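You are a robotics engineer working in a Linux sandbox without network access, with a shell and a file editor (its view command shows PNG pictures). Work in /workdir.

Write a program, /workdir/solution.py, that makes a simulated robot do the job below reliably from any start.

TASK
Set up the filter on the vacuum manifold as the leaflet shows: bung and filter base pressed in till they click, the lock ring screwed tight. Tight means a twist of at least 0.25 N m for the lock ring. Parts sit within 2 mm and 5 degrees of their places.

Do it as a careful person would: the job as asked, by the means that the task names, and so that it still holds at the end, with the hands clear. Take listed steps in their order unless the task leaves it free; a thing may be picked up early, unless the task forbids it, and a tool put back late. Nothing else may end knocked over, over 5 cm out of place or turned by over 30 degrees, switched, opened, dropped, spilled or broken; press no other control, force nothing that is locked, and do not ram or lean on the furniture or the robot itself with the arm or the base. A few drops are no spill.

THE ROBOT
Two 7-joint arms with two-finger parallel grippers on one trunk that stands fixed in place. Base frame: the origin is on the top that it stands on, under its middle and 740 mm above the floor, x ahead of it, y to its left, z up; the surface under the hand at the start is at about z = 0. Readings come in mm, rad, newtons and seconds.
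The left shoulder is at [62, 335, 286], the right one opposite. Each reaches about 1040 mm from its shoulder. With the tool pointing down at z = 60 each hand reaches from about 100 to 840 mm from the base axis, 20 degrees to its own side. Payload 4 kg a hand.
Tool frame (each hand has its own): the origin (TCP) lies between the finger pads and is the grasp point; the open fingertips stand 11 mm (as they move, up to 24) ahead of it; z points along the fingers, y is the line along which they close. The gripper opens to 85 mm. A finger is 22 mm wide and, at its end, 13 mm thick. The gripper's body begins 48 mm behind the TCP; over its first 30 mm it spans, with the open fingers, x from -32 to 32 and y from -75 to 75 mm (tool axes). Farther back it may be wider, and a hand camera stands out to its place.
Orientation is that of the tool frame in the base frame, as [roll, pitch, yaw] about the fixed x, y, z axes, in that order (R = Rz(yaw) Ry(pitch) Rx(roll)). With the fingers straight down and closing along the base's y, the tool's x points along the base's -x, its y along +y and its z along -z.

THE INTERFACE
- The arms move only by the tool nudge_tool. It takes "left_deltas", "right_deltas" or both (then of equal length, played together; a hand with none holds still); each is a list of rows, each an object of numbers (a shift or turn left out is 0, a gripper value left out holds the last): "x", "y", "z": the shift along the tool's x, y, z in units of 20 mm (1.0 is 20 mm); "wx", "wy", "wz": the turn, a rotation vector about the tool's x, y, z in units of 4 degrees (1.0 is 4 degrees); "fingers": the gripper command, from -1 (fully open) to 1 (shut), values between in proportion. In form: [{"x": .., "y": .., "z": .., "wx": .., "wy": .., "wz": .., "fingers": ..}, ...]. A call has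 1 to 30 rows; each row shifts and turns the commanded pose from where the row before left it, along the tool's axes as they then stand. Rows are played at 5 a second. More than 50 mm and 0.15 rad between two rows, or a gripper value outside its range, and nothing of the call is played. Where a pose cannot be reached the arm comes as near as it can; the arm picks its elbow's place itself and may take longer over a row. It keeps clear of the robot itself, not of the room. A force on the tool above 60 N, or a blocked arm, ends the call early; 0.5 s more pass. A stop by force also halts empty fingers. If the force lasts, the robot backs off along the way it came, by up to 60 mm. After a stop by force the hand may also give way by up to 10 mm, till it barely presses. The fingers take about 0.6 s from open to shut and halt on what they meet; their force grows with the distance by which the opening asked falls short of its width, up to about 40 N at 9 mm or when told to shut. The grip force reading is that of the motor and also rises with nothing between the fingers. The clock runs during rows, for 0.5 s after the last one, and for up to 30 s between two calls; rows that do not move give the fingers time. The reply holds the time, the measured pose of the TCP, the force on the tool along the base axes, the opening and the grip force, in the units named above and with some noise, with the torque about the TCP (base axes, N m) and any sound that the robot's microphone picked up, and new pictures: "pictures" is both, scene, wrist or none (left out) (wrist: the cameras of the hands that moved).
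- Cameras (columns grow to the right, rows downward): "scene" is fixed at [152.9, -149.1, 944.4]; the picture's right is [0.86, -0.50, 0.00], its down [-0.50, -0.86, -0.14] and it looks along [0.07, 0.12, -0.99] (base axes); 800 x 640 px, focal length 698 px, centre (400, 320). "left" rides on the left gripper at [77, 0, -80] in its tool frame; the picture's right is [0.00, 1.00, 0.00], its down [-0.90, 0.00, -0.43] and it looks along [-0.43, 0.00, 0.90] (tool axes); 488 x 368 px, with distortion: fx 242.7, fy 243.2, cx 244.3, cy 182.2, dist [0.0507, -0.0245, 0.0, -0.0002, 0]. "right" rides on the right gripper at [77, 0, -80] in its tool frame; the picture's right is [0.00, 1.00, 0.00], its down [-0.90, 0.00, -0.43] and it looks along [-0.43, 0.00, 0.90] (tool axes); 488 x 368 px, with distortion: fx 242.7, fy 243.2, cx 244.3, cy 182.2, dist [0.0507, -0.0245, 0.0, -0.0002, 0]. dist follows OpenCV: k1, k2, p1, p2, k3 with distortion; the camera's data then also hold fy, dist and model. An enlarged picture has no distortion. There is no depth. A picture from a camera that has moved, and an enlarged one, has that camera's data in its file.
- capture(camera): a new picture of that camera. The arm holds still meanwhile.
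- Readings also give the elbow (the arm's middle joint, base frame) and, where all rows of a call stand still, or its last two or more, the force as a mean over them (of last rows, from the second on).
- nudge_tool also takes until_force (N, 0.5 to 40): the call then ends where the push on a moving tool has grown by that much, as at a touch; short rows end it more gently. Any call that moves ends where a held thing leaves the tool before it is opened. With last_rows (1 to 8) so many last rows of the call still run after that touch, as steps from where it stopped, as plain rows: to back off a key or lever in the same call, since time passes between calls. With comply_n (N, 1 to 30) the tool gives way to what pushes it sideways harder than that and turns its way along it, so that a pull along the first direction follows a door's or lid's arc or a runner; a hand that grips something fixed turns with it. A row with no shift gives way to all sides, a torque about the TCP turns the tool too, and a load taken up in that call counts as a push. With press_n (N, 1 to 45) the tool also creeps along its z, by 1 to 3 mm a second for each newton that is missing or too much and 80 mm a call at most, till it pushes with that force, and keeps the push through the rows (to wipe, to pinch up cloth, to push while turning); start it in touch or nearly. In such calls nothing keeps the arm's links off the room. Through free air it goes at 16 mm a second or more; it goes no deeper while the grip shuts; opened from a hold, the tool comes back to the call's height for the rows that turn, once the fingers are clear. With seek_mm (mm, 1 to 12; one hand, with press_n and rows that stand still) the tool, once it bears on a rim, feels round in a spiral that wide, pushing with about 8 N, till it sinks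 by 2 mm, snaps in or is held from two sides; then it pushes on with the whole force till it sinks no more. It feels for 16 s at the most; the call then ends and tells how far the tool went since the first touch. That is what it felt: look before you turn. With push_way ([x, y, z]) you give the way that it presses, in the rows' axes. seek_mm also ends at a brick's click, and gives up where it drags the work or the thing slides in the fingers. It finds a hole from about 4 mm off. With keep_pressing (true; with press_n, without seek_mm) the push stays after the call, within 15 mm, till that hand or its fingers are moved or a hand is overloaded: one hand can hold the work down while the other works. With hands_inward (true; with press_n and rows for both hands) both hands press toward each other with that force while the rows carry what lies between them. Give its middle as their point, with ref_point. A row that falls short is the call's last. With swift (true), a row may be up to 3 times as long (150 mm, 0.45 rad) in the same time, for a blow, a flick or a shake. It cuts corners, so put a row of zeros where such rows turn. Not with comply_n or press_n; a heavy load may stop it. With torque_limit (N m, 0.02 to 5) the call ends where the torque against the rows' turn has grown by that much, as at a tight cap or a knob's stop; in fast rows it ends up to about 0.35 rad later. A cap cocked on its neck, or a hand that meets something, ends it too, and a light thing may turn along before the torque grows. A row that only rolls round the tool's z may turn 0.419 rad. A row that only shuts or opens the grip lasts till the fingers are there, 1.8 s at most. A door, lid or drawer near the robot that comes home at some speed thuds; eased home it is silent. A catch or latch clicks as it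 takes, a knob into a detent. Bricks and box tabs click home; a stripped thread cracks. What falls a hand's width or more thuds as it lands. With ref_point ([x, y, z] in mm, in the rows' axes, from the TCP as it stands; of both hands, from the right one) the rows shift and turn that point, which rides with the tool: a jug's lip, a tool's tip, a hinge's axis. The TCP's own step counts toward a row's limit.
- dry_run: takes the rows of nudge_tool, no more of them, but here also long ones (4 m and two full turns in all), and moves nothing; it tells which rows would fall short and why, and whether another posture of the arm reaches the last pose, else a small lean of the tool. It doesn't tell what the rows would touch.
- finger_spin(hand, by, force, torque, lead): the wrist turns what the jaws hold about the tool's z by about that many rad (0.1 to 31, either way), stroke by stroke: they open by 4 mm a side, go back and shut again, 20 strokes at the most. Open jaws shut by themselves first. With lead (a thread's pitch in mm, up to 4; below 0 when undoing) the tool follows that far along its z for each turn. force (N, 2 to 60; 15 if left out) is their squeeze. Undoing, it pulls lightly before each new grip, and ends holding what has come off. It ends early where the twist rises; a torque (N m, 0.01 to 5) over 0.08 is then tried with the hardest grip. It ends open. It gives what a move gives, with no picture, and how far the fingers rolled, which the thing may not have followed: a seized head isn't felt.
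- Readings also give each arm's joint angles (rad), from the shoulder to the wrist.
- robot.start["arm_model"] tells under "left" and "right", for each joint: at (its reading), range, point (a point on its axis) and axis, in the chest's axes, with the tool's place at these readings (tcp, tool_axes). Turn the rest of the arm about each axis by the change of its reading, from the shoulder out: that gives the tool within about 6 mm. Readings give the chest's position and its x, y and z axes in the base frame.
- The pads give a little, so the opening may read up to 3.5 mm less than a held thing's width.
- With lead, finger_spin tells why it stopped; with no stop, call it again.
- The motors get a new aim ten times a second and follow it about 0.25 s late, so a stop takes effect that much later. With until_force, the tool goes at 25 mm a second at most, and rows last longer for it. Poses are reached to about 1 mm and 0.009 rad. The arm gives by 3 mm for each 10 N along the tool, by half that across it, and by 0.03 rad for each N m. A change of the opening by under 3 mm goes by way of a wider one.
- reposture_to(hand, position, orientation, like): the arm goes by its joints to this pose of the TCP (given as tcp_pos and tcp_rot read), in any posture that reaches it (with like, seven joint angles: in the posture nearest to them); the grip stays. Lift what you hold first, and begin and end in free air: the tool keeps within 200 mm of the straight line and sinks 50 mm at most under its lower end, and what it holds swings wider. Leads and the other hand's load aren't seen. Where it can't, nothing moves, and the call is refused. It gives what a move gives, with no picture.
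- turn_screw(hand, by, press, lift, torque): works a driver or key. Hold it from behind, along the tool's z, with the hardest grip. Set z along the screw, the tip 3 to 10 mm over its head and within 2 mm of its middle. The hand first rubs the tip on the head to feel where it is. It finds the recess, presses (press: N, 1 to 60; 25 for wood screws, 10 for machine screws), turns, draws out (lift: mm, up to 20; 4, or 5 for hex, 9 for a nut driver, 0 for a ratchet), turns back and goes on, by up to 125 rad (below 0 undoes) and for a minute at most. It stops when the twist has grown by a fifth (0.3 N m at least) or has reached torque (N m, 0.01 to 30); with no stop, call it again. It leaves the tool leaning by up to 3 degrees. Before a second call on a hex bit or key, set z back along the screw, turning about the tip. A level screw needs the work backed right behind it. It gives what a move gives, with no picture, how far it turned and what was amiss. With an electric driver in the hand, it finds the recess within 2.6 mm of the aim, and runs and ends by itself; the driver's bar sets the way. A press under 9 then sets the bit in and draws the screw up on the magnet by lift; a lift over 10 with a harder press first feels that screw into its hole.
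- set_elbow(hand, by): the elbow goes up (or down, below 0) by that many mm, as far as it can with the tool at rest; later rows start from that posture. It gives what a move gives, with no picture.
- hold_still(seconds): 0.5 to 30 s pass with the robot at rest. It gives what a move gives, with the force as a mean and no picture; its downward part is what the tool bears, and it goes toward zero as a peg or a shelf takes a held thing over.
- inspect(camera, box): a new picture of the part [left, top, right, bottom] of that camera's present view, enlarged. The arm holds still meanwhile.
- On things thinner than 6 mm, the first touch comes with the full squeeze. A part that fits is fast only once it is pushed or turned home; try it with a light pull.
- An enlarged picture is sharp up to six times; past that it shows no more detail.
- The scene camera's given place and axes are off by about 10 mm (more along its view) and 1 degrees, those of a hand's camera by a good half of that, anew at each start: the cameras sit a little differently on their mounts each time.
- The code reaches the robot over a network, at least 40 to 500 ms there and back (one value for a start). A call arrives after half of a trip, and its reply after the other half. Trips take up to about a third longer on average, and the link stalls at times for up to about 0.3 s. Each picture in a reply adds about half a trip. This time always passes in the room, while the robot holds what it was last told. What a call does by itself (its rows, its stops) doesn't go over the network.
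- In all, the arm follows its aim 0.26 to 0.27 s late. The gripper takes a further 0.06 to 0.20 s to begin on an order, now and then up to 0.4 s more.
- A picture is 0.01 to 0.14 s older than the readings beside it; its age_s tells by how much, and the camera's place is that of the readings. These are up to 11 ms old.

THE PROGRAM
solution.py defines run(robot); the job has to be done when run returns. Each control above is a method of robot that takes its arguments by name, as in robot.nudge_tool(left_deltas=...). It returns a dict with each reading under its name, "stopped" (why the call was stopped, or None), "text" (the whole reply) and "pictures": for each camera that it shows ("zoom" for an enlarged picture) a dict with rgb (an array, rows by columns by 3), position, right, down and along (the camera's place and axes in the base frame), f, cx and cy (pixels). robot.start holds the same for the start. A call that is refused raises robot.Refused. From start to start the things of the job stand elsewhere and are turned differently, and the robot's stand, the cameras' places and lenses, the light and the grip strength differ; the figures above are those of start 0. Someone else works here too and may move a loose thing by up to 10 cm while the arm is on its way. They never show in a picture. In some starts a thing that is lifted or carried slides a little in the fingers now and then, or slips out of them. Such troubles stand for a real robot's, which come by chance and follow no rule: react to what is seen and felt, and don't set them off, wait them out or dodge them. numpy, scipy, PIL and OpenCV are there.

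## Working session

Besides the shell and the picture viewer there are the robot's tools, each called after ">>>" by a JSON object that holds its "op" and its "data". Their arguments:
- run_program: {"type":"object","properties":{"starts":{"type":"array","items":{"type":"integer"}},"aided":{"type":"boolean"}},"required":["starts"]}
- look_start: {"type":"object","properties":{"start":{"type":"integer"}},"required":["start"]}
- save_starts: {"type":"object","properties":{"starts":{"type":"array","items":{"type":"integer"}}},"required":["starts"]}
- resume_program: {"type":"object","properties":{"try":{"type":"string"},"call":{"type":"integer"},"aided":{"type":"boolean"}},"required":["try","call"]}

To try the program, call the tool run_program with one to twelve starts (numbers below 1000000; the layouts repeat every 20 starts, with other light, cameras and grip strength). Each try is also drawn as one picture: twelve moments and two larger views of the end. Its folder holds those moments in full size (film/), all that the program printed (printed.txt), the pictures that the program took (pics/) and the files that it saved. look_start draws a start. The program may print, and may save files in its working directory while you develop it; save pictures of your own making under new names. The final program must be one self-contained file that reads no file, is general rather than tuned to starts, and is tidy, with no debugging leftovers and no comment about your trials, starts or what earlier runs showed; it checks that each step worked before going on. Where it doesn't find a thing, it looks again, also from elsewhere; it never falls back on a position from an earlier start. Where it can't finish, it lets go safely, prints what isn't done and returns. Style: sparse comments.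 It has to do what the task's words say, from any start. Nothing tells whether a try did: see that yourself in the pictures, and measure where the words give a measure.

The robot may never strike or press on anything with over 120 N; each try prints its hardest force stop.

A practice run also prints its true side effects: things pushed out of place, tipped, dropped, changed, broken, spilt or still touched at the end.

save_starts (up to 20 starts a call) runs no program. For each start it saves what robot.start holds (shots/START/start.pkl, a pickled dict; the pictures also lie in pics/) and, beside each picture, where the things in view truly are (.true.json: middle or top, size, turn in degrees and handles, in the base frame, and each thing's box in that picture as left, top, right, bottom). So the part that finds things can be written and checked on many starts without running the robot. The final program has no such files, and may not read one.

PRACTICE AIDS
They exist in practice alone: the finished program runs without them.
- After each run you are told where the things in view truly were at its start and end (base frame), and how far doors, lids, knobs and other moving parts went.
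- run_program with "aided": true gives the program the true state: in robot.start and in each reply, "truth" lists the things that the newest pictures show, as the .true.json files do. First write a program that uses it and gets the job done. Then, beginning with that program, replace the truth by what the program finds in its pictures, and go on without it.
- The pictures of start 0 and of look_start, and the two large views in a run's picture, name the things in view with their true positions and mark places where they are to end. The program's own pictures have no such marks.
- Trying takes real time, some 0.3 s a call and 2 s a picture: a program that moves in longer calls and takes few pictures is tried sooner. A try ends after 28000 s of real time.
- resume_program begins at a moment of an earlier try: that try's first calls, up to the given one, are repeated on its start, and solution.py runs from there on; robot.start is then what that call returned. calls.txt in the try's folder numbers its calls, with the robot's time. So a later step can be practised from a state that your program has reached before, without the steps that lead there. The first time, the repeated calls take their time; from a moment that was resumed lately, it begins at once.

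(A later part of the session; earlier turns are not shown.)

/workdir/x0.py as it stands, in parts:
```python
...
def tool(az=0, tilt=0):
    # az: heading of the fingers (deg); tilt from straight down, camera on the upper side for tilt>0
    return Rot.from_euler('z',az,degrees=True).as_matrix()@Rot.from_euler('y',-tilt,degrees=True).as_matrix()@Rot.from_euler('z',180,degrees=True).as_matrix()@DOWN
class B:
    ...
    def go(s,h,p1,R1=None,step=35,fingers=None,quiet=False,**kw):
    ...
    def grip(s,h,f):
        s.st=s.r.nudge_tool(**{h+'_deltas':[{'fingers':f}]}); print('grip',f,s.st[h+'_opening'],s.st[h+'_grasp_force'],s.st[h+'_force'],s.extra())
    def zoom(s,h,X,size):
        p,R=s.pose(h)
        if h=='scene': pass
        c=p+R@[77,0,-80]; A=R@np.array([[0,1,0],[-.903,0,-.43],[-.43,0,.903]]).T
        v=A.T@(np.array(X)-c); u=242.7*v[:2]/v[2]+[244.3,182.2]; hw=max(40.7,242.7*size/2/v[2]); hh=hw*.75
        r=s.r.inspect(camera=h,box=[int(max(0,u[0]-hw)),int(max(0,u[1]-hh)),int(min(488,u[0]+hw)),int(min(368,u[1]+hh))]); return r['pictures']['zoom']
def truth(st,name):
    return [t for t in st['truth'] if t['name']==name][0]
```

>>> {"op": "run_program", "data": {"starts": [16], "aided": true}}

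```text
start 16: the program ran to its end; ended at 52 s after 53 calls; force stops 0; side effects: none; picture: runs/004_start16/film.png
truly, at the start (base frame, mm): sintered filter disc middle [312.0, -151.0, 42.0], turned -64.0 degrees; filter funnel middle [344.0, 217.0, 43.0], turned -66.0 degrees; rubber bung middle [208.0, 183.0, 15.0], turned -78.0 degrees; filter base middle [246.0, 10.0, 36.0], turned -27.0 degrees; lock ring middle [428.0, 13.0, 11.0], turned 68.0 degrees; filter leaflet middle [588.0, 73.0, 133.0], turned -91.0 degrees; filter parts stand middle [343.0, -136.0, 19.0], turned -64.0 degrees; clear case cover middle [422.0, 465.0, 52.0], turned -90.0 degrees; test vial middle [295.0, 420.0, 31.0], turned -90.0 degrees; test vial middle [295.0, 490.0, 31.0], turned -90.0 degrees; black vial cap middle [235.0, 420.0, 7.0], turned -90.0 degrees
truly, at the end (base frame, mm): sintered filter disc middle [312.0, -151.0, 42.0], turned -64.0 degrees; filter funnel middle [344.0, 217.0, 43.0], turned -66.0 degrees; rubber bung middle [208.0, 183.0, 15.0], turned -78.0 degrees; filter base middle [246.0, 10.0, 36.0], turned -27.0 degrees; lock ring middle [428.0, 13.0, 11.0], turned 68.0 degrees; filter leaflet middle [588.0, 73.0, 133.0], turned -91.0 degrees; filter parts stand middle [343.0, -136.0, 19.0], turned -64.0 degrees; test vial middle [295.0, 420.0, 31.0], turned -90.0 degrees
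0.836, 2.475] None []
left go [354. 217. 170.] err [ 0.8 -0.1  0.1] [ 0.21 -0.11  0.02] F [-0.5, 0.1, 0.6] q [-0.239, 0.297, -0.74, 2.103, 0.274, 0.836, 2.475] None []
left go [354. 217. 300.] err [-0.2 -0.1 -0.2] [-0.26 -0.17  0.03] F [-0.2, 0.2, -0.2] q [-0.394, 0.077, -0.799, 1.831, 0.052, 1.251, 2.721] None []
left go [256.  10. 300.] err [-1.6  0.5 -0.8] [-0.03 -0.    0.09] F [-0.3, -0.8, 0.8] q [0.286, 0.3, -0.956, 1.667, 0.253, 1.307, 1.85] None []
left go [256.  10. 170.] err [1.1 0.  0.2] [0.09 0.11 0.09] F [-0.5, -0.4, -0.4] q [0.401, 0.471, -0.846, 1.923, 0.433, 0.941, 1.684] None []
left go [256.  10. 170.] err [-0.4  0.   0.4] [-0.09 -0.    0.09] F [-0.1, 0.5, -0.2] q [0.4, 0.468, -0.848, 1.929, 0.431, 0.937, 1.682] None []
left go [256.  10. 300.] err [1.  0.2 0.9] [-0.21 -0.    0.09] F [0.9, 0.3, 0.1] q [0.278, 0.302, -0.963, 1.662, 0.255, 1.309, 1.855] None []
left go [438.  13. 300.] err [ 1.1 -0.6 -0.2] [-0.09  0.11 -0.09] F [-0.3, 0.0, 0.3] q [0.232, 0.586, -0.845, 1.269, 0.428, 1.468, 2.112] None []
left go [438.  13. 170.] err [ 0.2 -0.1  1.1] [ 0.49 -0.11 -0.09] F [-0.5, -1.1, 0.0] q [0.246, 0.7, -0.777, 1.525, 0.527, 1.14, 2.011] None []
left go [438.  13. 170.] err [-0.5  0.4  0.4] [-0.09 -0.11 -0.09] F [1.0, 0.0, -0.5] q [0.237, 0.695, -0.782, 1.538, 0.525, 1.126, 2.012] None []
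left go [438.  13. 300.] err [-0.8  0.2 -0.4] [-0.09 -0.17 -0.21] F [-0.4, 0.3, -0.9] q [0.23, 0.578, -0.845, 1.281, 0.426, 1.457, 2.11] None []
left go [ 322. -151.  300.] err [ 1.6  0.  -0.5] [-0.03 -0.    0.09] F [0.0, 0.6, 0.4] q [0.719, 0.705, -0.784, 1.04, 0.475, 1.562, 1.768] None []
left go [ 322. -151.  170.] err [-0.8 -0.3  0.9] [-0.03 -0.    0.09] F [0.7, -0.6, 0.1] q [0.695, 0.798, -0.74, 1.316, 0.538, 1.229, 1.682] None []
left go [ 322. -151.  170.] err [ 0.4 -0.2 -0.3] [-0.03 -0.    0.09] F [-0.2, 1.0, -0.5] q [0.691, 0.799, -0.738, 1.316, 0.538, 1.225, 1.684] None []
left go [ 322. -151.  300.] err [-0.8 -0.7  1.2] [-0.09  0.   -0.03] F [-0.1, -0.1, -1.7] q [0.723, 0.7, -0.777, 1.04, 0.468, 1.559, 1.768] None []
left go [360.  70. 300.] err [0.  1.2 0.2] [-0.02  0.   -0.09] F [-0.2, -0.1, -0.6] q [0.035, 0.356, -0.932, 1.6, 0.291, 1.332, 2.136] None []
left go [360.  70. 170.] err [-1.2 -0.4 -0.7] [ 0.21  0.11 -0.09] F [0.4, -0.1, -0.5] q [0.134, 0.513, -0.829, 1.861, 0.454, 0.972, 1.979] None []
left go [360.  70. 300.] err [ 1.9  0.2 -0.2] [ 0.09 -0.   -0.03] F [-0.6, 0.8, -0.3] q [0.038, 0.361, -0.934, 1.595, 0.298, 1.335, 2.133] None []
```

```bash
cd /workdir; head -24 runs/004_start16/printed.txt | cut -c1-200; cat > mont.py <<'EOF'
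import sys,glob
from PIL import Image, ImageDraw
def mont(files,cols,out='tmp/a.png',size=None):
    ims=[Image.open(f).convert('RGB') if isinstance(f,str) else Image.fromarray(f) for f in files]
    w,h=size or (max(i.size[0] for i in ims),max(i.size[1] for i in ims))
    im=Image.new('RGB',(w*cols,h*((len(ims)+cols-1)//cols)))
    for k,i in enumerate(ims):
        if size: i=i.resize(size)
        if isinstance(files[k],str): ImageDraw.Draw(i).text((3,3),files[k].split('/')[-1],fill=(255,255,0))
        im.paste(i,((k%cols)*w,(k//cols)*h))
    im.save(out)
if __name__=='__main__':
    mont(sys.argv[2:],int(sys.argv[1]))
EOF
python3 mont.py 3 runs/004_start16/pics/0*zoom.png runs/004_start16/pics/0[01][1-9]_left.png
```

```text
[481.2 252.6 338. ]
[481.2 252.6 338. ]
[481.2 252.6 338. ]
[480.9 252.7 358.3]
[481.1 252.8 338.4]
[481.3 252.3 358.7]
[480.9 252.5 337.8]
[480.6 252.  358.2]
[479.9 251.9 337.6]
[479.9 251.9 337.5]
[479.9 251.9 337.5]
[479.9 251.9 337.5]
[479.9 251.8 338.2]
[479.9 251.8 338.2]
[479.8 253.  338.2]
[479.8 252.9 338.3]
[478.9 252.8 338.2]
right go [ 363. -350.  370.] err [-0.3 -0.4 -0.8] [ 0.23 -0.    0.13] F [0.0, -0.4, -0.3] q [1.232, -0.141, 1.164, 1.709, 0.127, 1.491, 3.06] None []
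left go [218. 183. 300.] err [ 0.1 -0.3 -1.3] [-0.03 -0.23 -0.03] F [-0.5, 0.3, 0.2] q [-0.349, -0.314, -0.77, 2.047, -0.222, 1.326, 2.8] None []
left go [218. 183. 170.] err [-0.2  1.   1.3] [0.09 0.17 0.09] F [0.4, 0.7, 0.0] q [-0.389, 0.049, -1.136, 2.353, 0.061, 0.773, 2.349] None []
left go [218. 183. 170.] err [ 0.1 -0.7 -0.3] [0.09 0.29 0.03] F [0.3, -0.5, -0.1] q [-0.37, 0.066, -1.136, 2.354, 0.084, 0.766, 2.316] None []
left go [218. 183. 300.] err [-0.5  0.7 -0.8] [-0.32 -0.29 -0.21] F [0.2, 0.3, 0.3] q [-0.319, -0.311, -0.742, 2.051, -0.218, 1.325, 2.801] None []
left go [354. 217. 300.] err [0.9 0.3 0.5] [ 0.09  0.4  -0.09] F [0.5, -0.8, 0.1] q [-0.339, 0.086, -0.749, 1.819, 0.059, 1.269, 2.717] None []
left go [354. 217. 170.] err [-1.3 -0.1  0. ] [0.21 0.   0.02] F [-1.2, -0.3, -0.2] q [-0.239, 0.295, -0.742, 2.107, 0.272, 0.836, 2.475] None []Traceback (most recent call last):
  File "/workdir/mont.py", line 13, in <module>
    mont(sys.argv[2:],int(sys.argv[1]))
    ~~~~^^^^^^^^^^^^^^^^^^^^^^^^^^^^^^^
  File "/workdir/mont.py", line 4, in mont
    ims=[Image.open(f).convert('RGB') if isinstance(f,str) else Image.fromarray(f) for f in files]
         ~~~~~~~~~~^^^
    fp = builtins.open(filename, "rb")
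FileNotFoundError: [Errno 2] No such file or directory: 'runs/004_start16/pics/0[01][1-9]_left.png'
```

View /workdir/tmp/a.png

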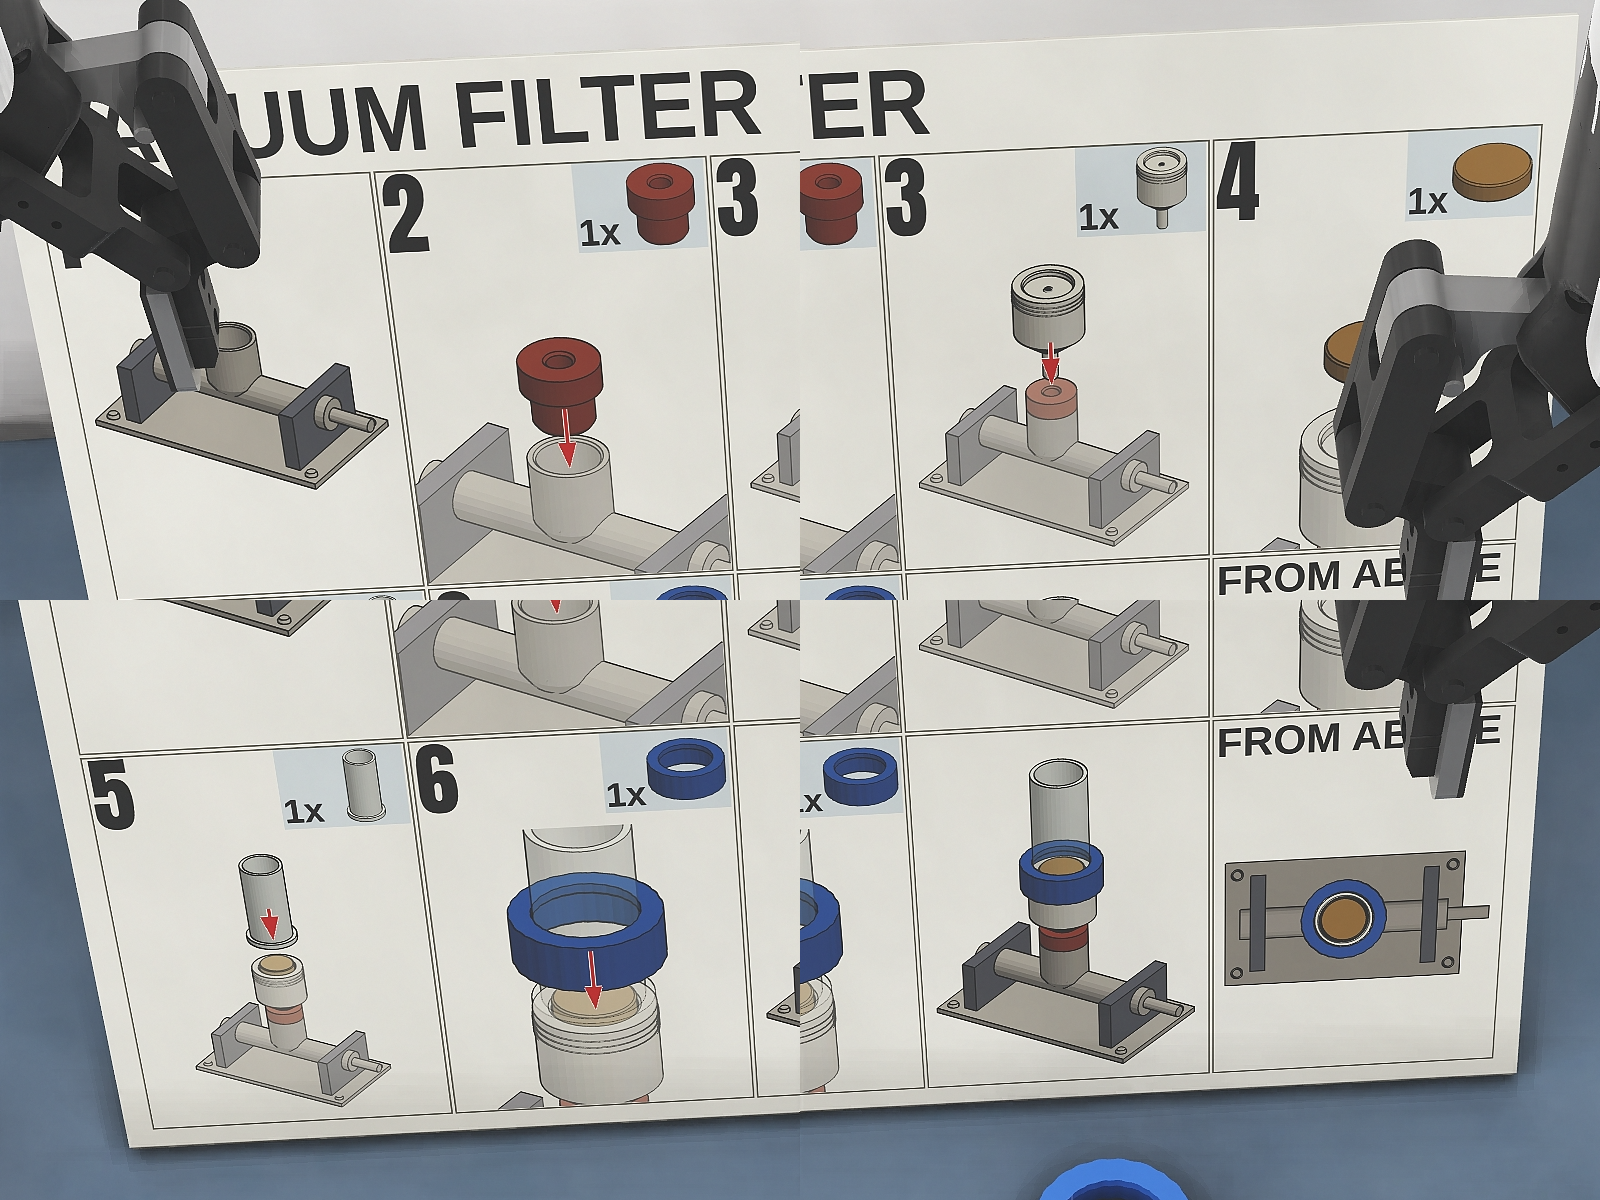

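```bash
cd /workdir; ls runs/004_start16/pics/*.png | xargs -n1 basename | tr '\n' ' '; python3 mont.py 3 runs/004_start16/pics/0*zoom.png $(ls runs/004_start16/pics/*_left.png | tail -3)
```

```text
000_left.png 000_right.png 000_scene.png 025_left.png 026_zoom.png 032_left.png 033_zoom.png 039_left.png 040_zoom.png 046_left.png 047_zoom.png 053_left.png 054_zoom.png 059_left.png 060_zoom.png 
```

View /workdir/tmp/a.png

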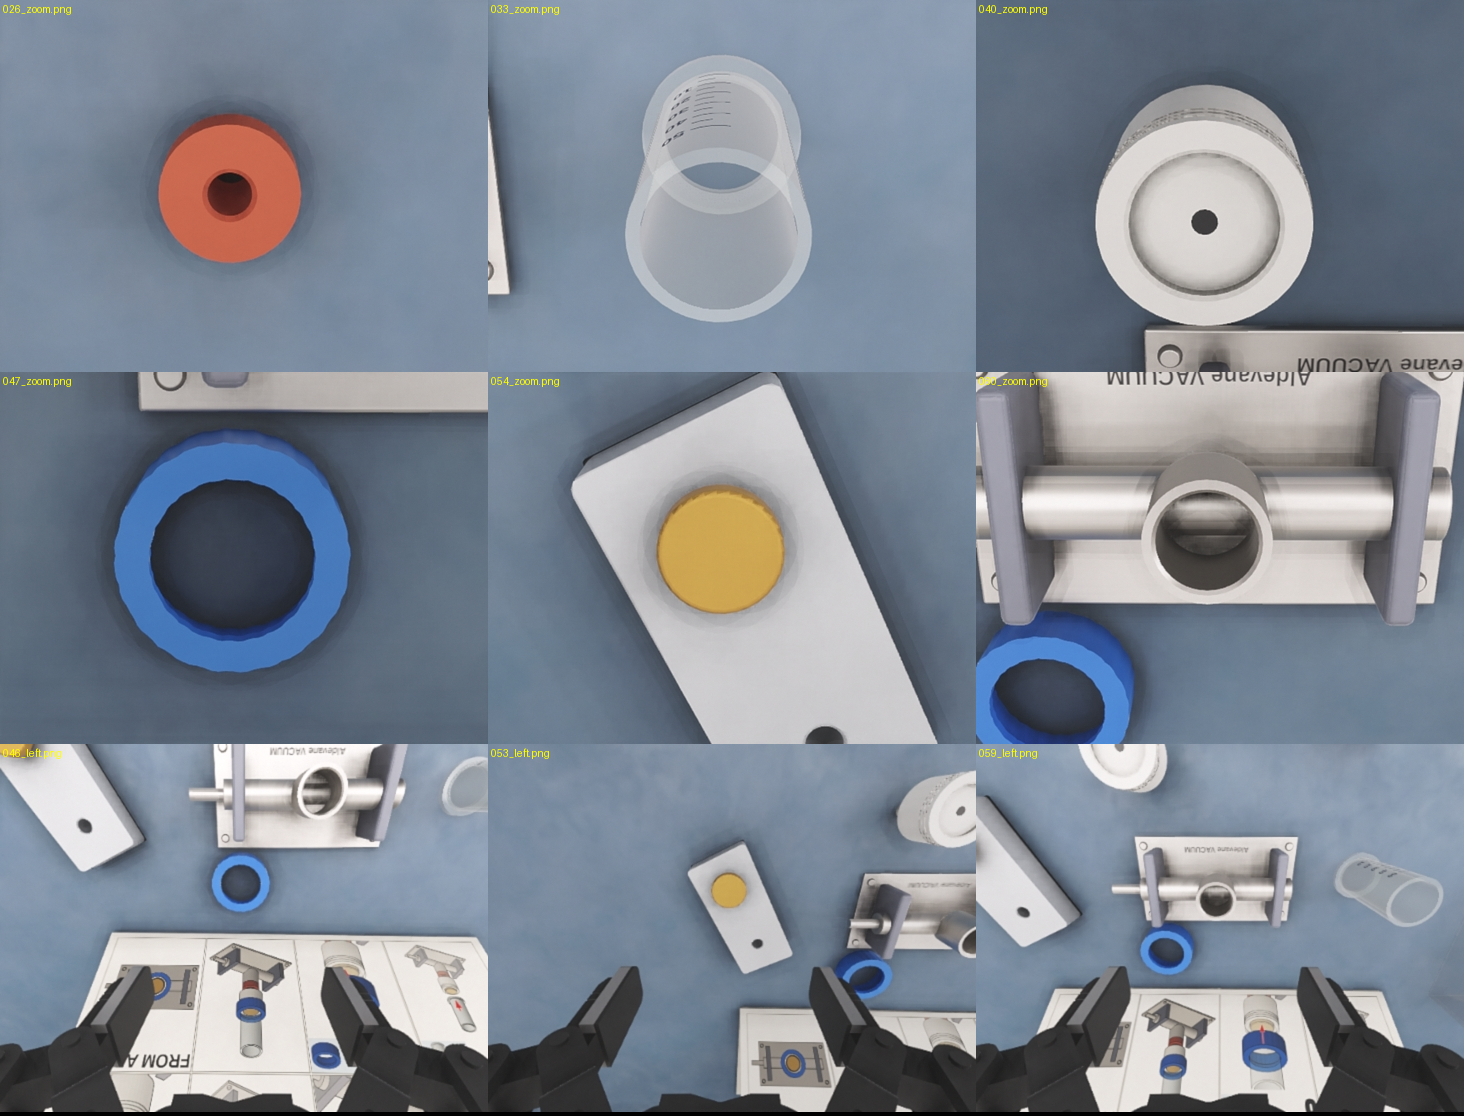

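```bash
cd /workdir; cat x0.py > solution.py; cat >> solution.py <<'EOF'
def run(robot):
    b=B(robot); h='left'
    T={t['name']:np.array(t['centre']) for t in robot.start['truth']}
    b.go('right',[363,-200,370])
    for az in (270,360,450): b.go('right',[363,-200,370],tool(az,0))
    b.go('right',[330,-100,250],tool(90,90))
    for n,z,f in [('rubber bung',38,0),('filter funnel',85,-.5),('filter base',78,-.6),('lock ring',26,-.85)]:
        X=T[n]; R=tool(180,0)
        if n in('filter base','lock ring'): b.go('right',[330,-180,300])
        b.go(h,[X[0],X[1],300],R,fingers=f-.2 if f>-.8 else f)
        b.go(h,[X[0],X[1],z+40],R)
        b.go(h,[X[0],X[1],z],R,step=8)
        b.grip(h,1)
        b.go(h,[X[0],X[1],290],R)
        print(truth(b.st,n) if any(t['name']==n for t in b.st['truth']) else None)
        robot.capture(camera=h)
        b.go(h,[330,100,330],R)
        C=np.array([330,100,330-z+X[2]])
        b.go('right',[330,-20,C[2]-20],tool(90,115))
        b.zoom('right',C,150)
        b.go('right',[330,-20,C[2]-100],tool(90,115))
        b.zoom('right',C,150)
        b.go('right',[330,-180,300],tool(90,90))
        b.go(h,[X[0],X[1],290],R)
        b.go(h,[X[0],X[1],z+30],R)
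        b.go(h,[X[0],X[1],z-3],R,step=4,until_force=3)
        b.grip(h,f-.2 if f>-.8 else f)
        b.go(h,[X[0],X[1],300],R)
EOF
```

```text
(no output)
```

>>> {"op": "run_program", "data": {"starts": [16], "aided": true}}

```text
start 16: the program ran to its end; ended at 116 s after 75 calls; force stops 0; side effects: none; picture: runs/005_start16/film.png
truly, at the start (base frame, mm): sintered filter disc middle [312.0, -151.0, 42.0], turned -64.0 degrees; filter funnel middle [344.0, 217.0, 43.0], turned -66.0 degrees; rubber bung middle [208.0, 183.0, 15.0], turned -78.0 degrees; filter base middle [246.0, 10.0, 36.0], turned -27.0 degrees; lock ring middle [428.0, 13.0, 11.0], turned 68.0 degrees; filter leaflet middle [588.0, 73.0, 133.0], turned -91.0 degrees; filter parts stand middle [343.0, -136.0, 19.0], turned -64.0 degrees; clear case cover middle [422.0, 465.0, 52.0], turned -90.0 degrees; test vial middle [295.0, 420.0, 31.0], turned -90.0 degrees; test vial middle [295.0, 490.0, 31.0], turned -90.0 degrees; black vial cap middle [235.0, 420.0, 7.0], turned -90.0 degrees
truly, at the end (base frame, mm): sintered filter disc middle [312.0, -151.0, 42.0], turned -64.0 degrees; filter funnel middle [344.0, 217.0, 43.0], turned -66.0 degrees; rubber bung middle [208.0, 183.0, 15.0], turned -78.0 degrees; filter base middle [247.0, 9.0, 36.0], turned -27.0 degrees; lock ring middle [427.0, 12.0, 11.0], turned 68.0 degrees; filter leaflet middle [588.0, 73.0, 133.0], turned -91.0 degrees; filter parts stand middle [343.0, -136.0, 19.0], turned -64.0 degrees
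 2.349, 0.178, 0.159, 1.798] stopped in row 5 (right hand): the arm was blocked (upper arm on something outside); the commanded pose is now the measured one ['the right upper arm leant on something, up to 67 N', 'hardest press of base, trunk or arm so far: 69 N', 'stops so far: 7', 'stopped in row 5 (right hand): the arm was blocked (upper arm on something outside); the commanded pose is now the measured one']
right go [330. -20. 215.] err [ -0.6 -13.8  63.8] [-5.35 -2.6  -0.01] F [0.9, 0.7, 0.4] q [-0.883, 2.108, -1.48, 2.334, 0.204, 0.182, 1.817] stopped in row 2 (right hand): the arm was blocked (upper arm on something outside); the commanded pose is now the measured one ['the right upper arm leant on something, up to 89 N', 'hardest press of base, trunk or arm so far: 85 N', 'stops so far: 8', 'stopped in row 2 (right hand): the arm was blocked (upper arm on something outside); the commanded pose is now the measured one']
right go [ 330. -180.  300.] err [-0.7 -0.7  0.7] [-0.05  0.27  0.22] F [0.0, 0.4, -0.3] q [-1.342, 1.585, -1.593, 2.276, 0.033, 0.642, 1.52] None ['the right upper arm leant on something, up to 10 N', 'hardest press of base, trunk or arm so far: 85 N', 'stops so far: 8']
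left go [428.  13. 290.] err [-0.7  0.  -0.5] [-0.03 -0.23 -0.03] F [-0.1, 0.4, 0.0] q [0.061, 0.88, -1.517, 1.326, 0.888, 1.682, 1.733] None ['hardest press of base, trunk or arm so far: 85 N', 'stops so far: 8']
left go [428.  13.  56.] err [-0.1  0.5 -0.8] [-0.02  0.4  -0.09] F [-0.8, -0.3, 0.2] q [0.065, 1.182, -1.288, 1.667, 1.185, 1.272, 1.527] None ['hardest press of base, trunk or arm so far: 85 N', 'stops so far: 8']
left go [428.  13.  23.] err [-0.6 -1.4  3. ] [-0.09 -0.11 -0.09] F [0.0, -0.2, 0.8] q [0.08, 1.215, -1.239, 1.688, 1.236, 1.218, 1.496] stopped in row 9 (left hand): the force on the tool changed by as much as was asked; the commanded pose now lies on the row's line, as far along as the tool got ['hardest press of base, trunk or arm so far: 85 N', 'stops so far: 8', "stopped in row 9 (left hand): the force on the tool changed by as much as was asked; the commanded pose now lies on the row's line, as far along as the tool got"]
grip -0.85 78.7 0.2 [0.2, 0.1, -1.1] ['hardest press of base, trunk or arm so far: 85 N', 'stops so far: 8']
left go [428.  13. 300.] err [-0.5 -1.3  0.6] [-0.09 -0.11 -0.09] F [0.2, 1.3, -0.1] q [0.07, 0.862, -1.508, 1.297, 0.873, 1.698, 1.752] None ['hardest press of base, trunk or arm so far: 85 N', 'stops so far: 8']
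```

```bash
cd /workdir; grep -E "^(right|grip|\{)" runs/005_start16/printed.txt | cut -c1-210 | head -32; python3 mont.py 4 runs/005_start16/pics/0*zoom.png $(ls runs/005_start16/pics/*_left.png | tail -4)
```

```text
right go [ 363. -200.  370.] err [-0.3 -1.   0.1] [ 0.23 -0.11  0.13] F [1.0, -0.5, 0.4] q [0.22, 0.042, -0.185, 1.614, 0.005, 1.484, 2.737] None []
right go [ 363. -200.  370.] err [-1.2  1.9 -1.1] [-0.11  0.09 -3.68] F [-0.6, 0.0, -0.3] q [-0.389, 0.967, -2.189, 1.599, 0.855, 2.051, 3.058] None ['right hand out of reach, approached as far as the arm can: 
right go [ 363. -200.  370.] err [-1.2  2.8 -1.2] [ -0.16  -0.01 -93.16] F [0.2, -0.7, -0.8] q [-0.386, 0.967, -2.189, 1.597, 0.857, 2.051, 3.065] None ['right hand out of reach, approached as far as the arm ca
right go [ 363. -200.  370.] err [-0.2  0.2 -1.6] [-0.   -0.09 -0.1 ] F [0.7, -0.2, 0.7] q [-0.735, 0.22, -1.375, 1.597, 0.218, 1.501, 0.916] None []
right go [ 330. -100.  250.] err [-1.1  0.5 -0.1] [ 0.38 -0.33  0.33] F [0.1, 0.5, -1.1] q [-1.107, 1.667, -1.422, 2.374, 0.045, 0.302, 1.709] None []
grip 1 0.0 17.1 [-0.1, 1.2, -0.4] []
{'name': 'rubber bung', 'centre': [208.0, 183.0, 15.0], 'size': [34.0, 34.0, 30.0], 'yaw': -78.0, 'tilt': 0, 'foot_top_z': [0.0, 30.0]}
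right go [330. -20. 287.] err [  1.7 -12.2  -7.7] [-5.35 -1.23 -0.52] F [0.4, -0.2, -0.4] q [-0.88, 2.107, -1.471, 2.344, 0.147, 0.148, 1.861] stopped in row 4 (right hand): the arm was blocked (upper arm on so
right go [330. -20. 207.] err [ 0.1 -9.4 63.3] [-5.98 -2.1  -0.07] F [-0.2, 0.1, 0.4] q [-0.88, 2.107, -1.454, 2.33, 0.162, 0.171, 1.871] stopped in row 2 (right hand): the arm was blocked (upper arm on somethi
right go [ 330. -180.  300.] err [-1.4 -1.1 -0.7] [ 0.07  0.33 -0.18] F [0.3, -0.4, 0.3] q [-1.351, 1.559, -1.56, 2.285, -0.026, 0.635, 1.595] None ['the right upper arm leant on something, up to 7 N', 'hardest
grip -0.2 50.7 0.1 [-0.2, 0.2, -0.6] ['hardest press of base, trunk or arm so far: 65 N', 'stops so far: 2']
grip 1 39.5 20.2 [0.3, 0.4, -0.6] ['hardest press of base, trunk or arm so far: 65 N', 'stops so far: 2']
{'name': 'filter funnel', 'centre': [344.0, 217.0, 248.0], 'size': [46.0, 46.0, 85.0], 'yaw': -66.0, 'tilt': 0, 'foot_top_z': [205.0, 290.0]}
right go [330. -20. 268.] err [ -1.2 -29.2   4.7] [-5.31 -0.6   0.38] F [-0.6, -0.2, -0.3] q [-0.951, 2.105, -1.442, 2.334, 0.141, 0.23, 1.85] stopped in row 5 (right hand): the arm was blocked; the commanded p
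right go [330. -20. 188.] err [ -1.3 -24.9  70.4] [-6.5 -1.6  0.5] F [-0.7, 0.6, -0.2] q [-0.949, 2.105, -1.414, 2.318, 0.162, 0.243, 1.869] stopped in row 2 (right hand): the arm was blocked (upper arm on some
right go [ 330. -180.  300.] err [-0.6  0.1  1. ] [ 0.01  0.1  -0.3 ] F [-0.1, -0.3, -0.4] q [-1.347, 1.566, -1.574, 2.285, -0.007, 0.628, 1.569] None ['the right upper arm leant on something, up to 15 N', 'har
grip -0.7 72.5 0.1 [0.3, 1.3, -0.3] ['hardest press of base, trunk or arm so far: 69 N', 'stops so far: 4']
right go [ 330. -180.  300.] err [-0.3  0.1 -0.4] [ 0.   -0.01 -0.06] F [0.1, -0.2, 0.1] q [-1.346, 1.573, -1.571, 2.283, -0.003, 0.63, 1.573] None ['hardest press of base, trunk or arm so far: 69 N', 'stops so
grip 1 46.4 20.6 [0.1, 0.0, -0.2] ['hardest press of base, trunk or arm so far: 69 N', 'stops so far: 4']
{'name': 'filter base', 'centre': [246.0, 10.0, 248.0], 'size': [47.0, 47.0, 72.0], 'yaw': -27.0, 'tilt': 0, 'foot_top_z': [212.0, 284.0]}
right go [330. -20. 268.] err [  1.4 -26.9   4. ] [-5.73 -1.   -0.52] F [0.4, -0.3, -1.1] q [-0.944, 2.105, -1.447, 2.339, 0.173, 0.206, 1.831] stopped in row 5 (right hand): the arm was blocked (upper arm on s
right go [330. -20. 188.] err [  0.9 -23.6  73.1] [-6.71 -1.81 -0.3 ] F [0.5, 0.2, 0.0] q [-0.944, 2.105, -1.424, 2.325, 0.19, 0.222, 1.843] stopped in row 2 (right hand): the arm was blocked (upper arm on some
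right go [ 330. -180.  300.] err [-1.2 -0.6  0.9] [-0.07  0.38 -0.18] F [0.4, 0.4, -0.8] q [-1.349, 1.573, -1.583, 2.283, 0.01, 0.632, 1.545] None ['the right upper arm leant on something, up to 11 N', 'hardest
grip -0.8 77.2 0.0 [-0.4, -0.1, 0.2] ['hardest press of base, trunk or arm so far: 69 N', 'stops so far: 6']
right go [ 330. -180.  300.] err [ 0.1 -0.5 -0.5] [-0.02  0.01  0.06] F [0.4, 0.3, -0.5] q [-1.344, 1.58, -1.58, 2.278, 0.014, 0.635, 1.548] None ['hardest press of base, trunk or arm so far: 69 N', 'stops so f
grip 1 57.8 20.9 [0.6, 0.7, -0.1] ['hardest press of base, trunk or arm so far: 69 N', 'stops so far: 6']
{'name': 'lock ring', 'centre': [425.0, 12.0, 276.0], 'size': [58.0, 58.0, 21.0], 'yaw': 68.0, 'tilt': 0, 'foot_top_z': [265.0, 287.0]}
right go [330. -20. 295.] err [  0.3 -16.6  -0.9] [-4.14 -1.33  0.04] F [0.3, 0.2, 0.5] q [-0.876, 2.107, -1.511, 2.349, 0.178, 0.159, 1.798] stopped in row 5 (right hand): the arm was blocked (upper arm on som
right go [330. -20. 215.] err [ -0.6 -13.8  63.8] [-5.35 -2.6  -0.01] F [0.9, 0.7, 0.4] q [-0.883, 2.108, -1.48, 2.334, 0.204, 0.182, 1.817] stopped in row 2 (right hand): the arm was blocked (upper arm on some
right go [ 330. -180.  300.] err [-0.7 -0.7  0.7] [-0.05  0.27  0.22] F [0.0, 0.4, -0.3] q [-1.342, 1.585, -1.593, 2.276, 0.033, 0.642, 1.52] None ['the right upper arm leant on something, up to 10 N', 'hardest
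grip -0.85 78.7 0.2 [0.2, 0.1, -1.1] ['hardest press of base, trunk or arm so far: 85 N', 'stops so far: 8']
```

View /workdir/tmp/a.png

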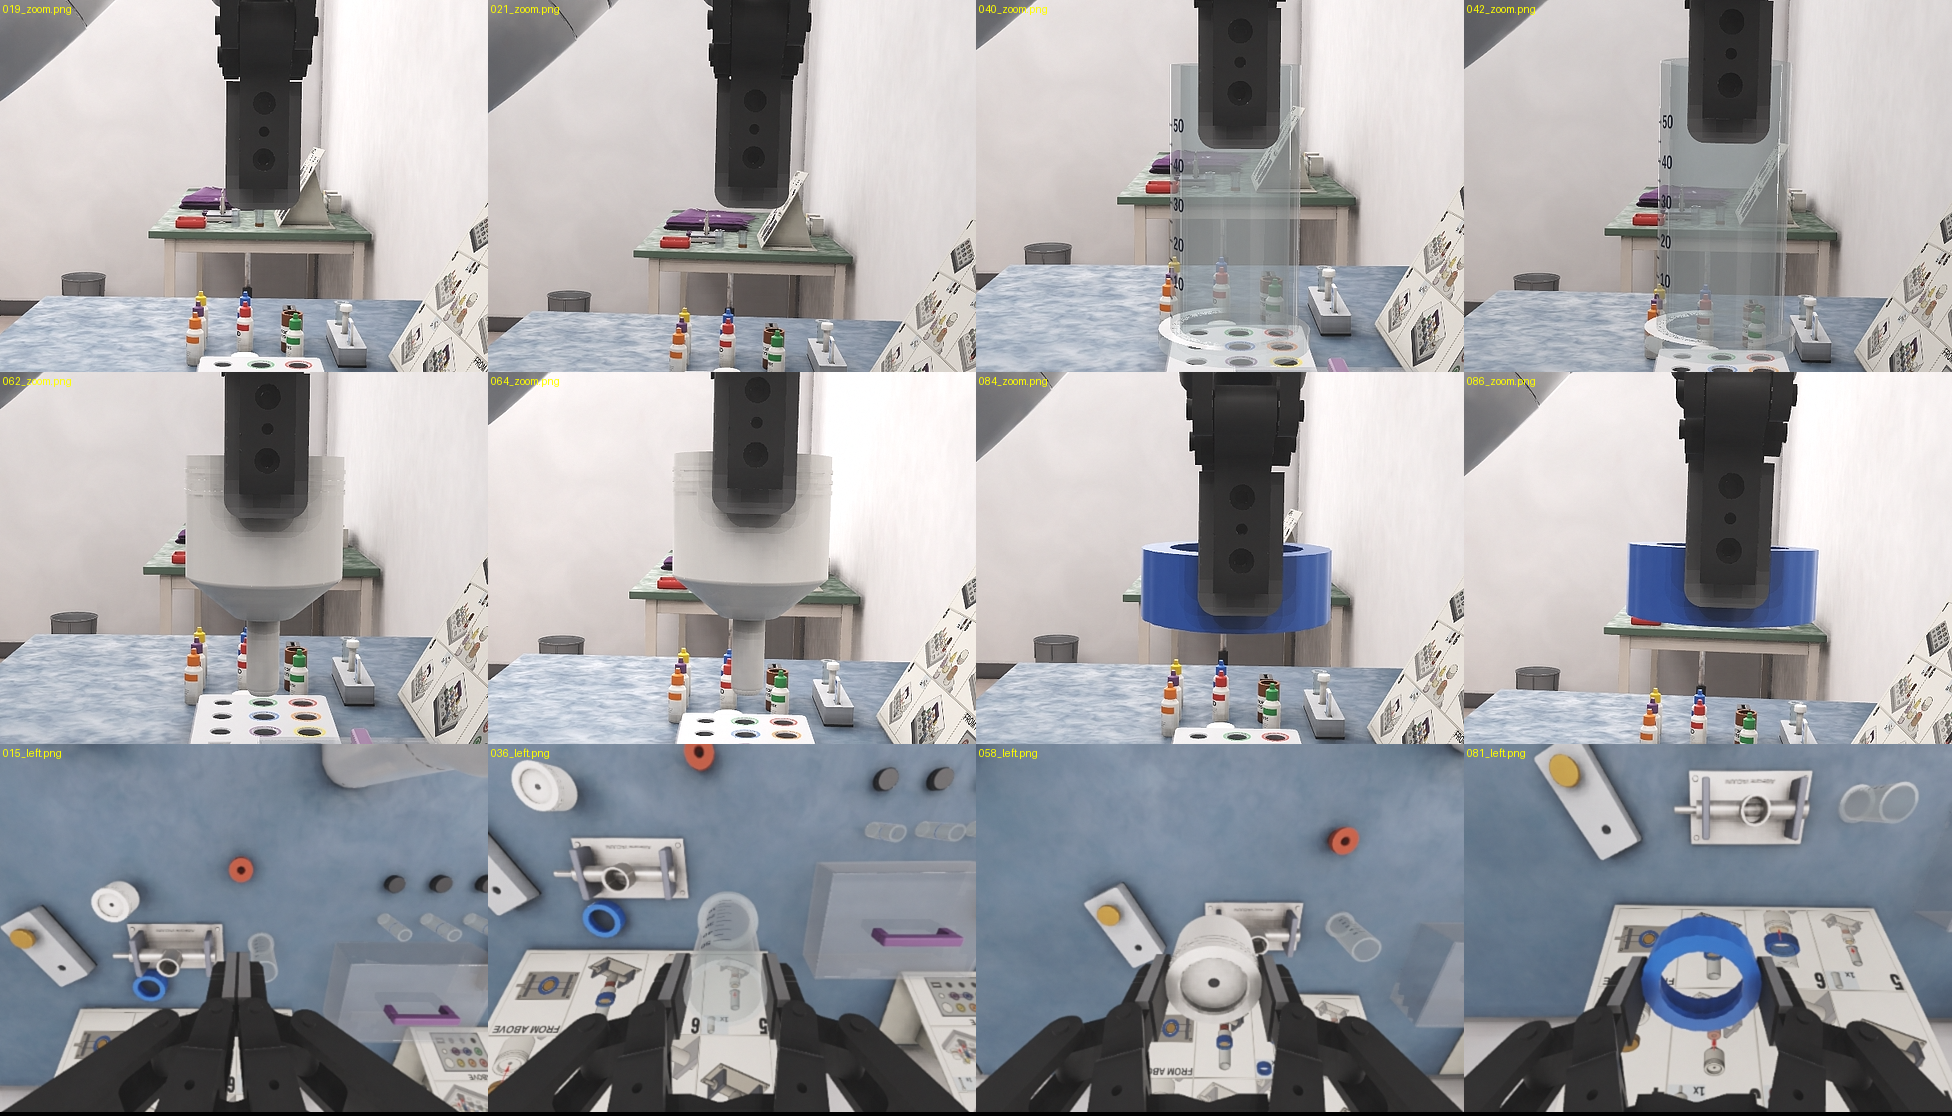

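View /workdir/runs/005_start16/film.png

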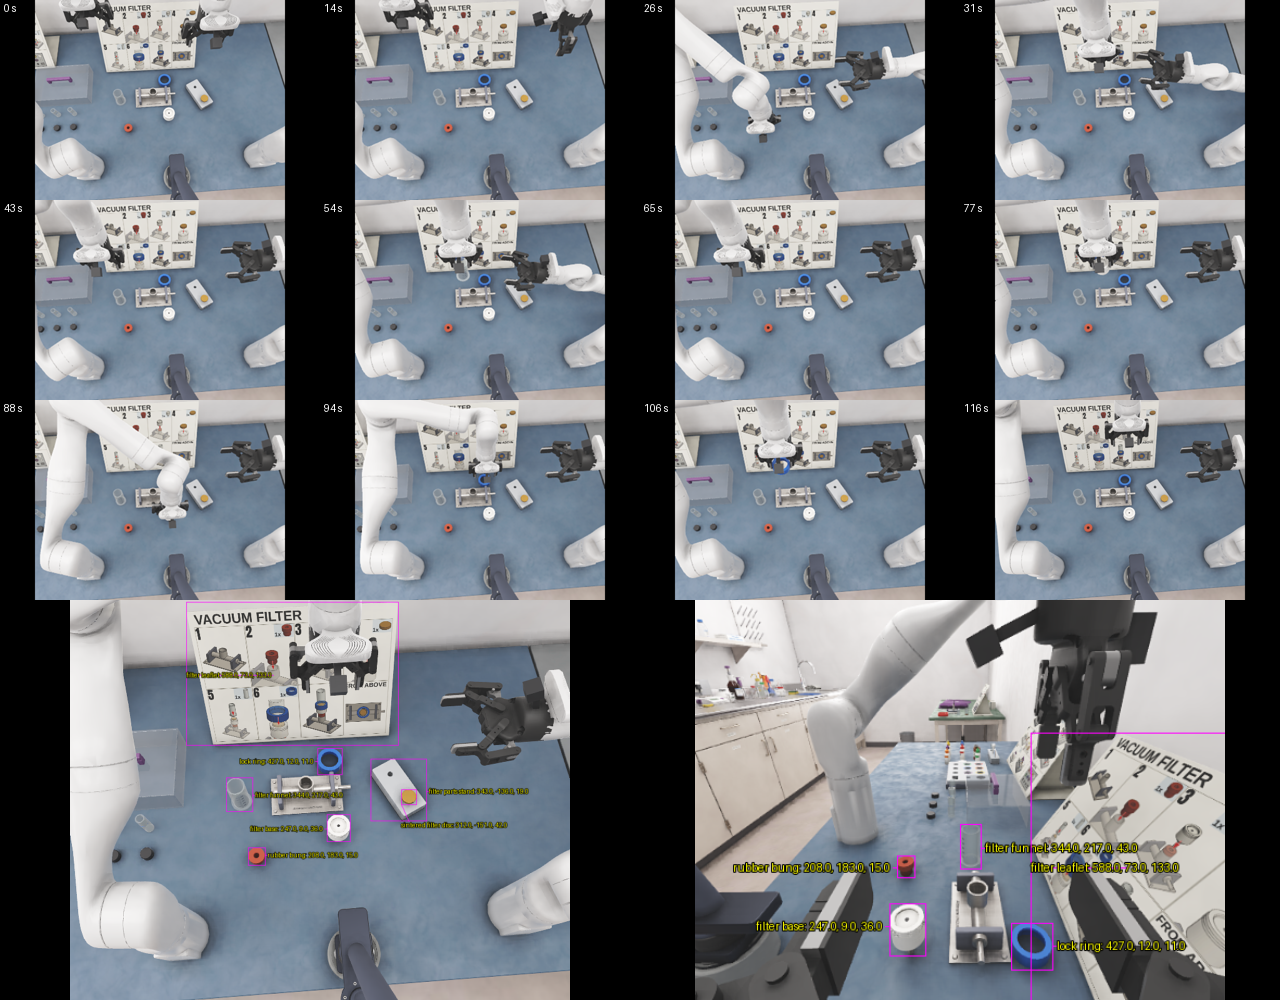

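```bash
cd /workdir; grep -E "^(left|grip)" runs/005_start16/printed.txt | cut -c1-330 | head -5; sed -n 2p runs/005_start16/printed.txt; cat runs/005_start16/pics/062_zoom.json; python3 - <<'EOF'
import pickle,numpy as np
from scipy.spatial.transform import Rotation as Rot
np.set_printoptions(precision=3,suppress=True,linewidth=150)
for s in (0,16,5):
  d=pickle.load(open(f'shots/{s}/start.pkl','rb'))
  for h in ('left','right'):
    m=d['arm_model'][h]; P=np.array(m['point']);A=np.array(m['axis']);q=np.array(m['at']);tcp=np.array(m['tcp']);Rt=np.array(m['tool_axes'])
    # bring to zero configuration
    for i in range(6,-1,-1):
        R=Rot.from_rotvec(A[i]/np.linalg.norm(A[i])*-q[i]).as_matrix()
        P[i+1:]=(P[i+1:]-P[i])@R.T+P[i];A[i+1:]=A[i+1:]@R.T;tcp=R@(tcp-P[i])+P[i];Rt=Rt@R.T
    print(s,h,P.round(1).tolist(),A.round(2).tolist(),tcp,Rt.round(2).tolist())
EOF
```

```text
left go [208. 183. 300.] err [-0.6  0.   0.4] [ 0.03 -0.34 -0.03] F [0.5, -0.1, 0.0] q [-0.305, -0.339, -0.735, 2.058, -0.229, 1.342, 2.793] None []
left go [208. 183.  78.] err [-0.5 -0.5  7.1] [ 0.09  0.52 -0.02] F [0.1, -0.3, 0.6] q [0.024, 0.438, -0.962, 2.527, 0.805, 0.496, 1.461] None ['left hand out of reach, approached as far as the arm can: row 7 (row 7: joint 4 at its end (1 is at the shoulder); short by 7.0 mm and 0.0 rad)']
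left go [208. 183.  38.] err [-0.1 -1.3 39.4] [ 0.09  0.57 -0.09] F [0.2, 0.2, 0.9] q [-0.143, 0.904, -1.501, 2.529, 1.182, 0.998, 0.899] None ['left hand out of reach, approached as far as the arm can: row 2 (row 2: joint 4 at its end (1 is at the shoulder); short by 9.0 mm and 0.0 rad)']
grip 1 0.0 17.1 [-0.1, 1.2, -0.4] []
left go [208. 183. 290.] err [-0.7  0.4 -0.2] [-0.03  0.   -0.09] F [-0.8, -0.1, -0.1] q [-0.534, 0.74, -2.204, 2.082, 0.574, 1.559, 1.316] None []
right go [ 363. -200.  370.] err [-1.2  1.9 -1.1] [-0.11  0.09 -3.68] F [-0.6, 0.0, -0.3] q [-0.389, 0.967, -2.189, 1.599, 0.855, 2.051, 3.058] None ['right hand out of reach, approached as far as the arm can: row 14 (row 14: joint 6, 7 at its end (1 is at the shoulder); short by 2.0 mm and 0.07 rad)']
{"position": [330.1, -147.9, 317.7], "right": [0.9998, -0.0074, 0.0174], "down": [0.0165, -0.1086, -0.9939], "along": [0.0092, 0.994, -0.1084], "f": 820.5, "cx": 253.2, "cy": 176.8, "age_s": 0.045}0 left [[60.0, 330.0, -128.3], [60.0, 335.3, -0.0], [59.9, 341.8, 210.4], [60.0, 335.4, 420.8], [59.9, 329.0, 629.2], [59.9, 328.8, 735.2], [59.9, 328.7, 902.6]] [[0.0, 0.0, -1.0], [0.0, 1.0, 0.0], [-0.0, 0.0, 1.0], [-0.0, 1.0, -0.0], [-0.0, -0.0, 1.0], [-0.0, 1.0, 0.0], [-0.0, -0.0, 1.0]] [  59.902  328.68  1044.704] [[-1.0, -0.0, -0.0], [0.0, -1.0, -0.0], [-0.0, -0.0, 1.0]]
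0 right [[60.0, -330.0, -128.3], [60.0, -335.4, 0.0], [60.0, -341.7, 210.4], [60.1, -335.4, 420.7], [60.1, -329.0, 629.2], [60.0, -328.8, 735.1], [60.0, -328.7, 902.6]] [[0.0, 0.0, 1.0], [0.0, 1.0, 0.0], [-0.0, 0.0, -1.0], [0.0, 1.0, 0.0], [-0.0, 0.0, -1.0], [0.0, 1.0, 0.0], [-0.0, 0.0, -1.0]] [  60.034 -328.716 1044.576] [[-1.0, 0.0, 0.0], [-0.0, -1.0, -0.0], [0.0, -0.0, 1.0]]
16 left [[60.0, 330.0, -128.3], [60.0, 335.4, 0.0], [60.0, 341.7, 210.5], [60.0, 335.4, 420.8], [60.0, 329.1, 629.3], [59.9, 328.9, 735.2], [59.9, 328.7, 902.7]] [[0.0, 0.0, -1.0], [0.0, 1.0, 0.0], [0.0, 0.0, 1.0], [0.0, 1.0, -0.0], [0.0, 0.0, 1.0], [-0.0, 1.0, -0.0], [0.0, 0.0, 1.0]] [  59.947  328.689 1044.662] [[-1.0, -0.0, 0.0], [0.0, -1.0, 0.0], [0.0, 0.0, 1.0]]
16 right [[60.0, -330.0, -128.3], [60.0, -335.4, 0.0], [60.0, -341.8, 210.5], [60.0, -335.4, 420.8], [60.0, -329.0, 629.2], [60.0, -328.8, 735.2], [60.0, -328.6, 902.7]] [[0.0, 0.0, 1.0], [-0.0, 1.0, 0.0], [-0.0, -0.0, -1.0], [-0.0, 1.0, 0.0], [0.0, -0.0, -1.0], [-0.0, 1.0, -0.0], [0.0, -0.0, -1.0]] [  59.982 -328.631 1044.666] [[-1.0, -0.0, -0.0], [0.0, -1.0, 0.0], [-0.0, 0.0, 1.0]]
5 left [[60.0, 330.0, -128.3], [60.0, 335.3, 0.0], [60.0, 341.8, 210.4], [60.0, 335.4, 420.8], [60.0, 329.0, 629.2], [60.0, 328.9, 735.2], [60.0, 328.7, 902.7]] [[0.0, 0.0, -1.0], [0.0, 1.0, 0.0], [0.0, -0.0, 1.0], [0.0, 1.0, -0.0], [0.0, 0.0, 1.0], [0.0, 1.0, -0.0], [0.0, 0.0, 1.0]] [  60.113  328.722 1044.676] [[-1.0, 0.0, 0.0], [-0.0, -1.0, 0.0], [0.0, 0.0, 1.0]]
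5 right [[60.0, -330.0, -128.3], [60.0, -335.4, 0.0], [60.0, -341.7, 210.4], [60.1, -335.4, 420.8], [60.1, -329.0, 629.2], [60.1, -328.8, 735.1], [60.1, -328.6, 902.6]] [[0.0, 0.0, 1.0], [0.0, 1.0, 0.0], [-0.0, -0.0, -1.0], [0.0, 1.0, -0.0], [-0.0, -0.0, -1.0], [0.0, 1.0, -0.0], [-0.0, 0.0, -1.0]] [  60.08  -328.571 1044.624] [[-1.0, 0.0, 0.0], [-0.0, -1.0, -0.0], [0.0, -0.0, 1.0]]
```

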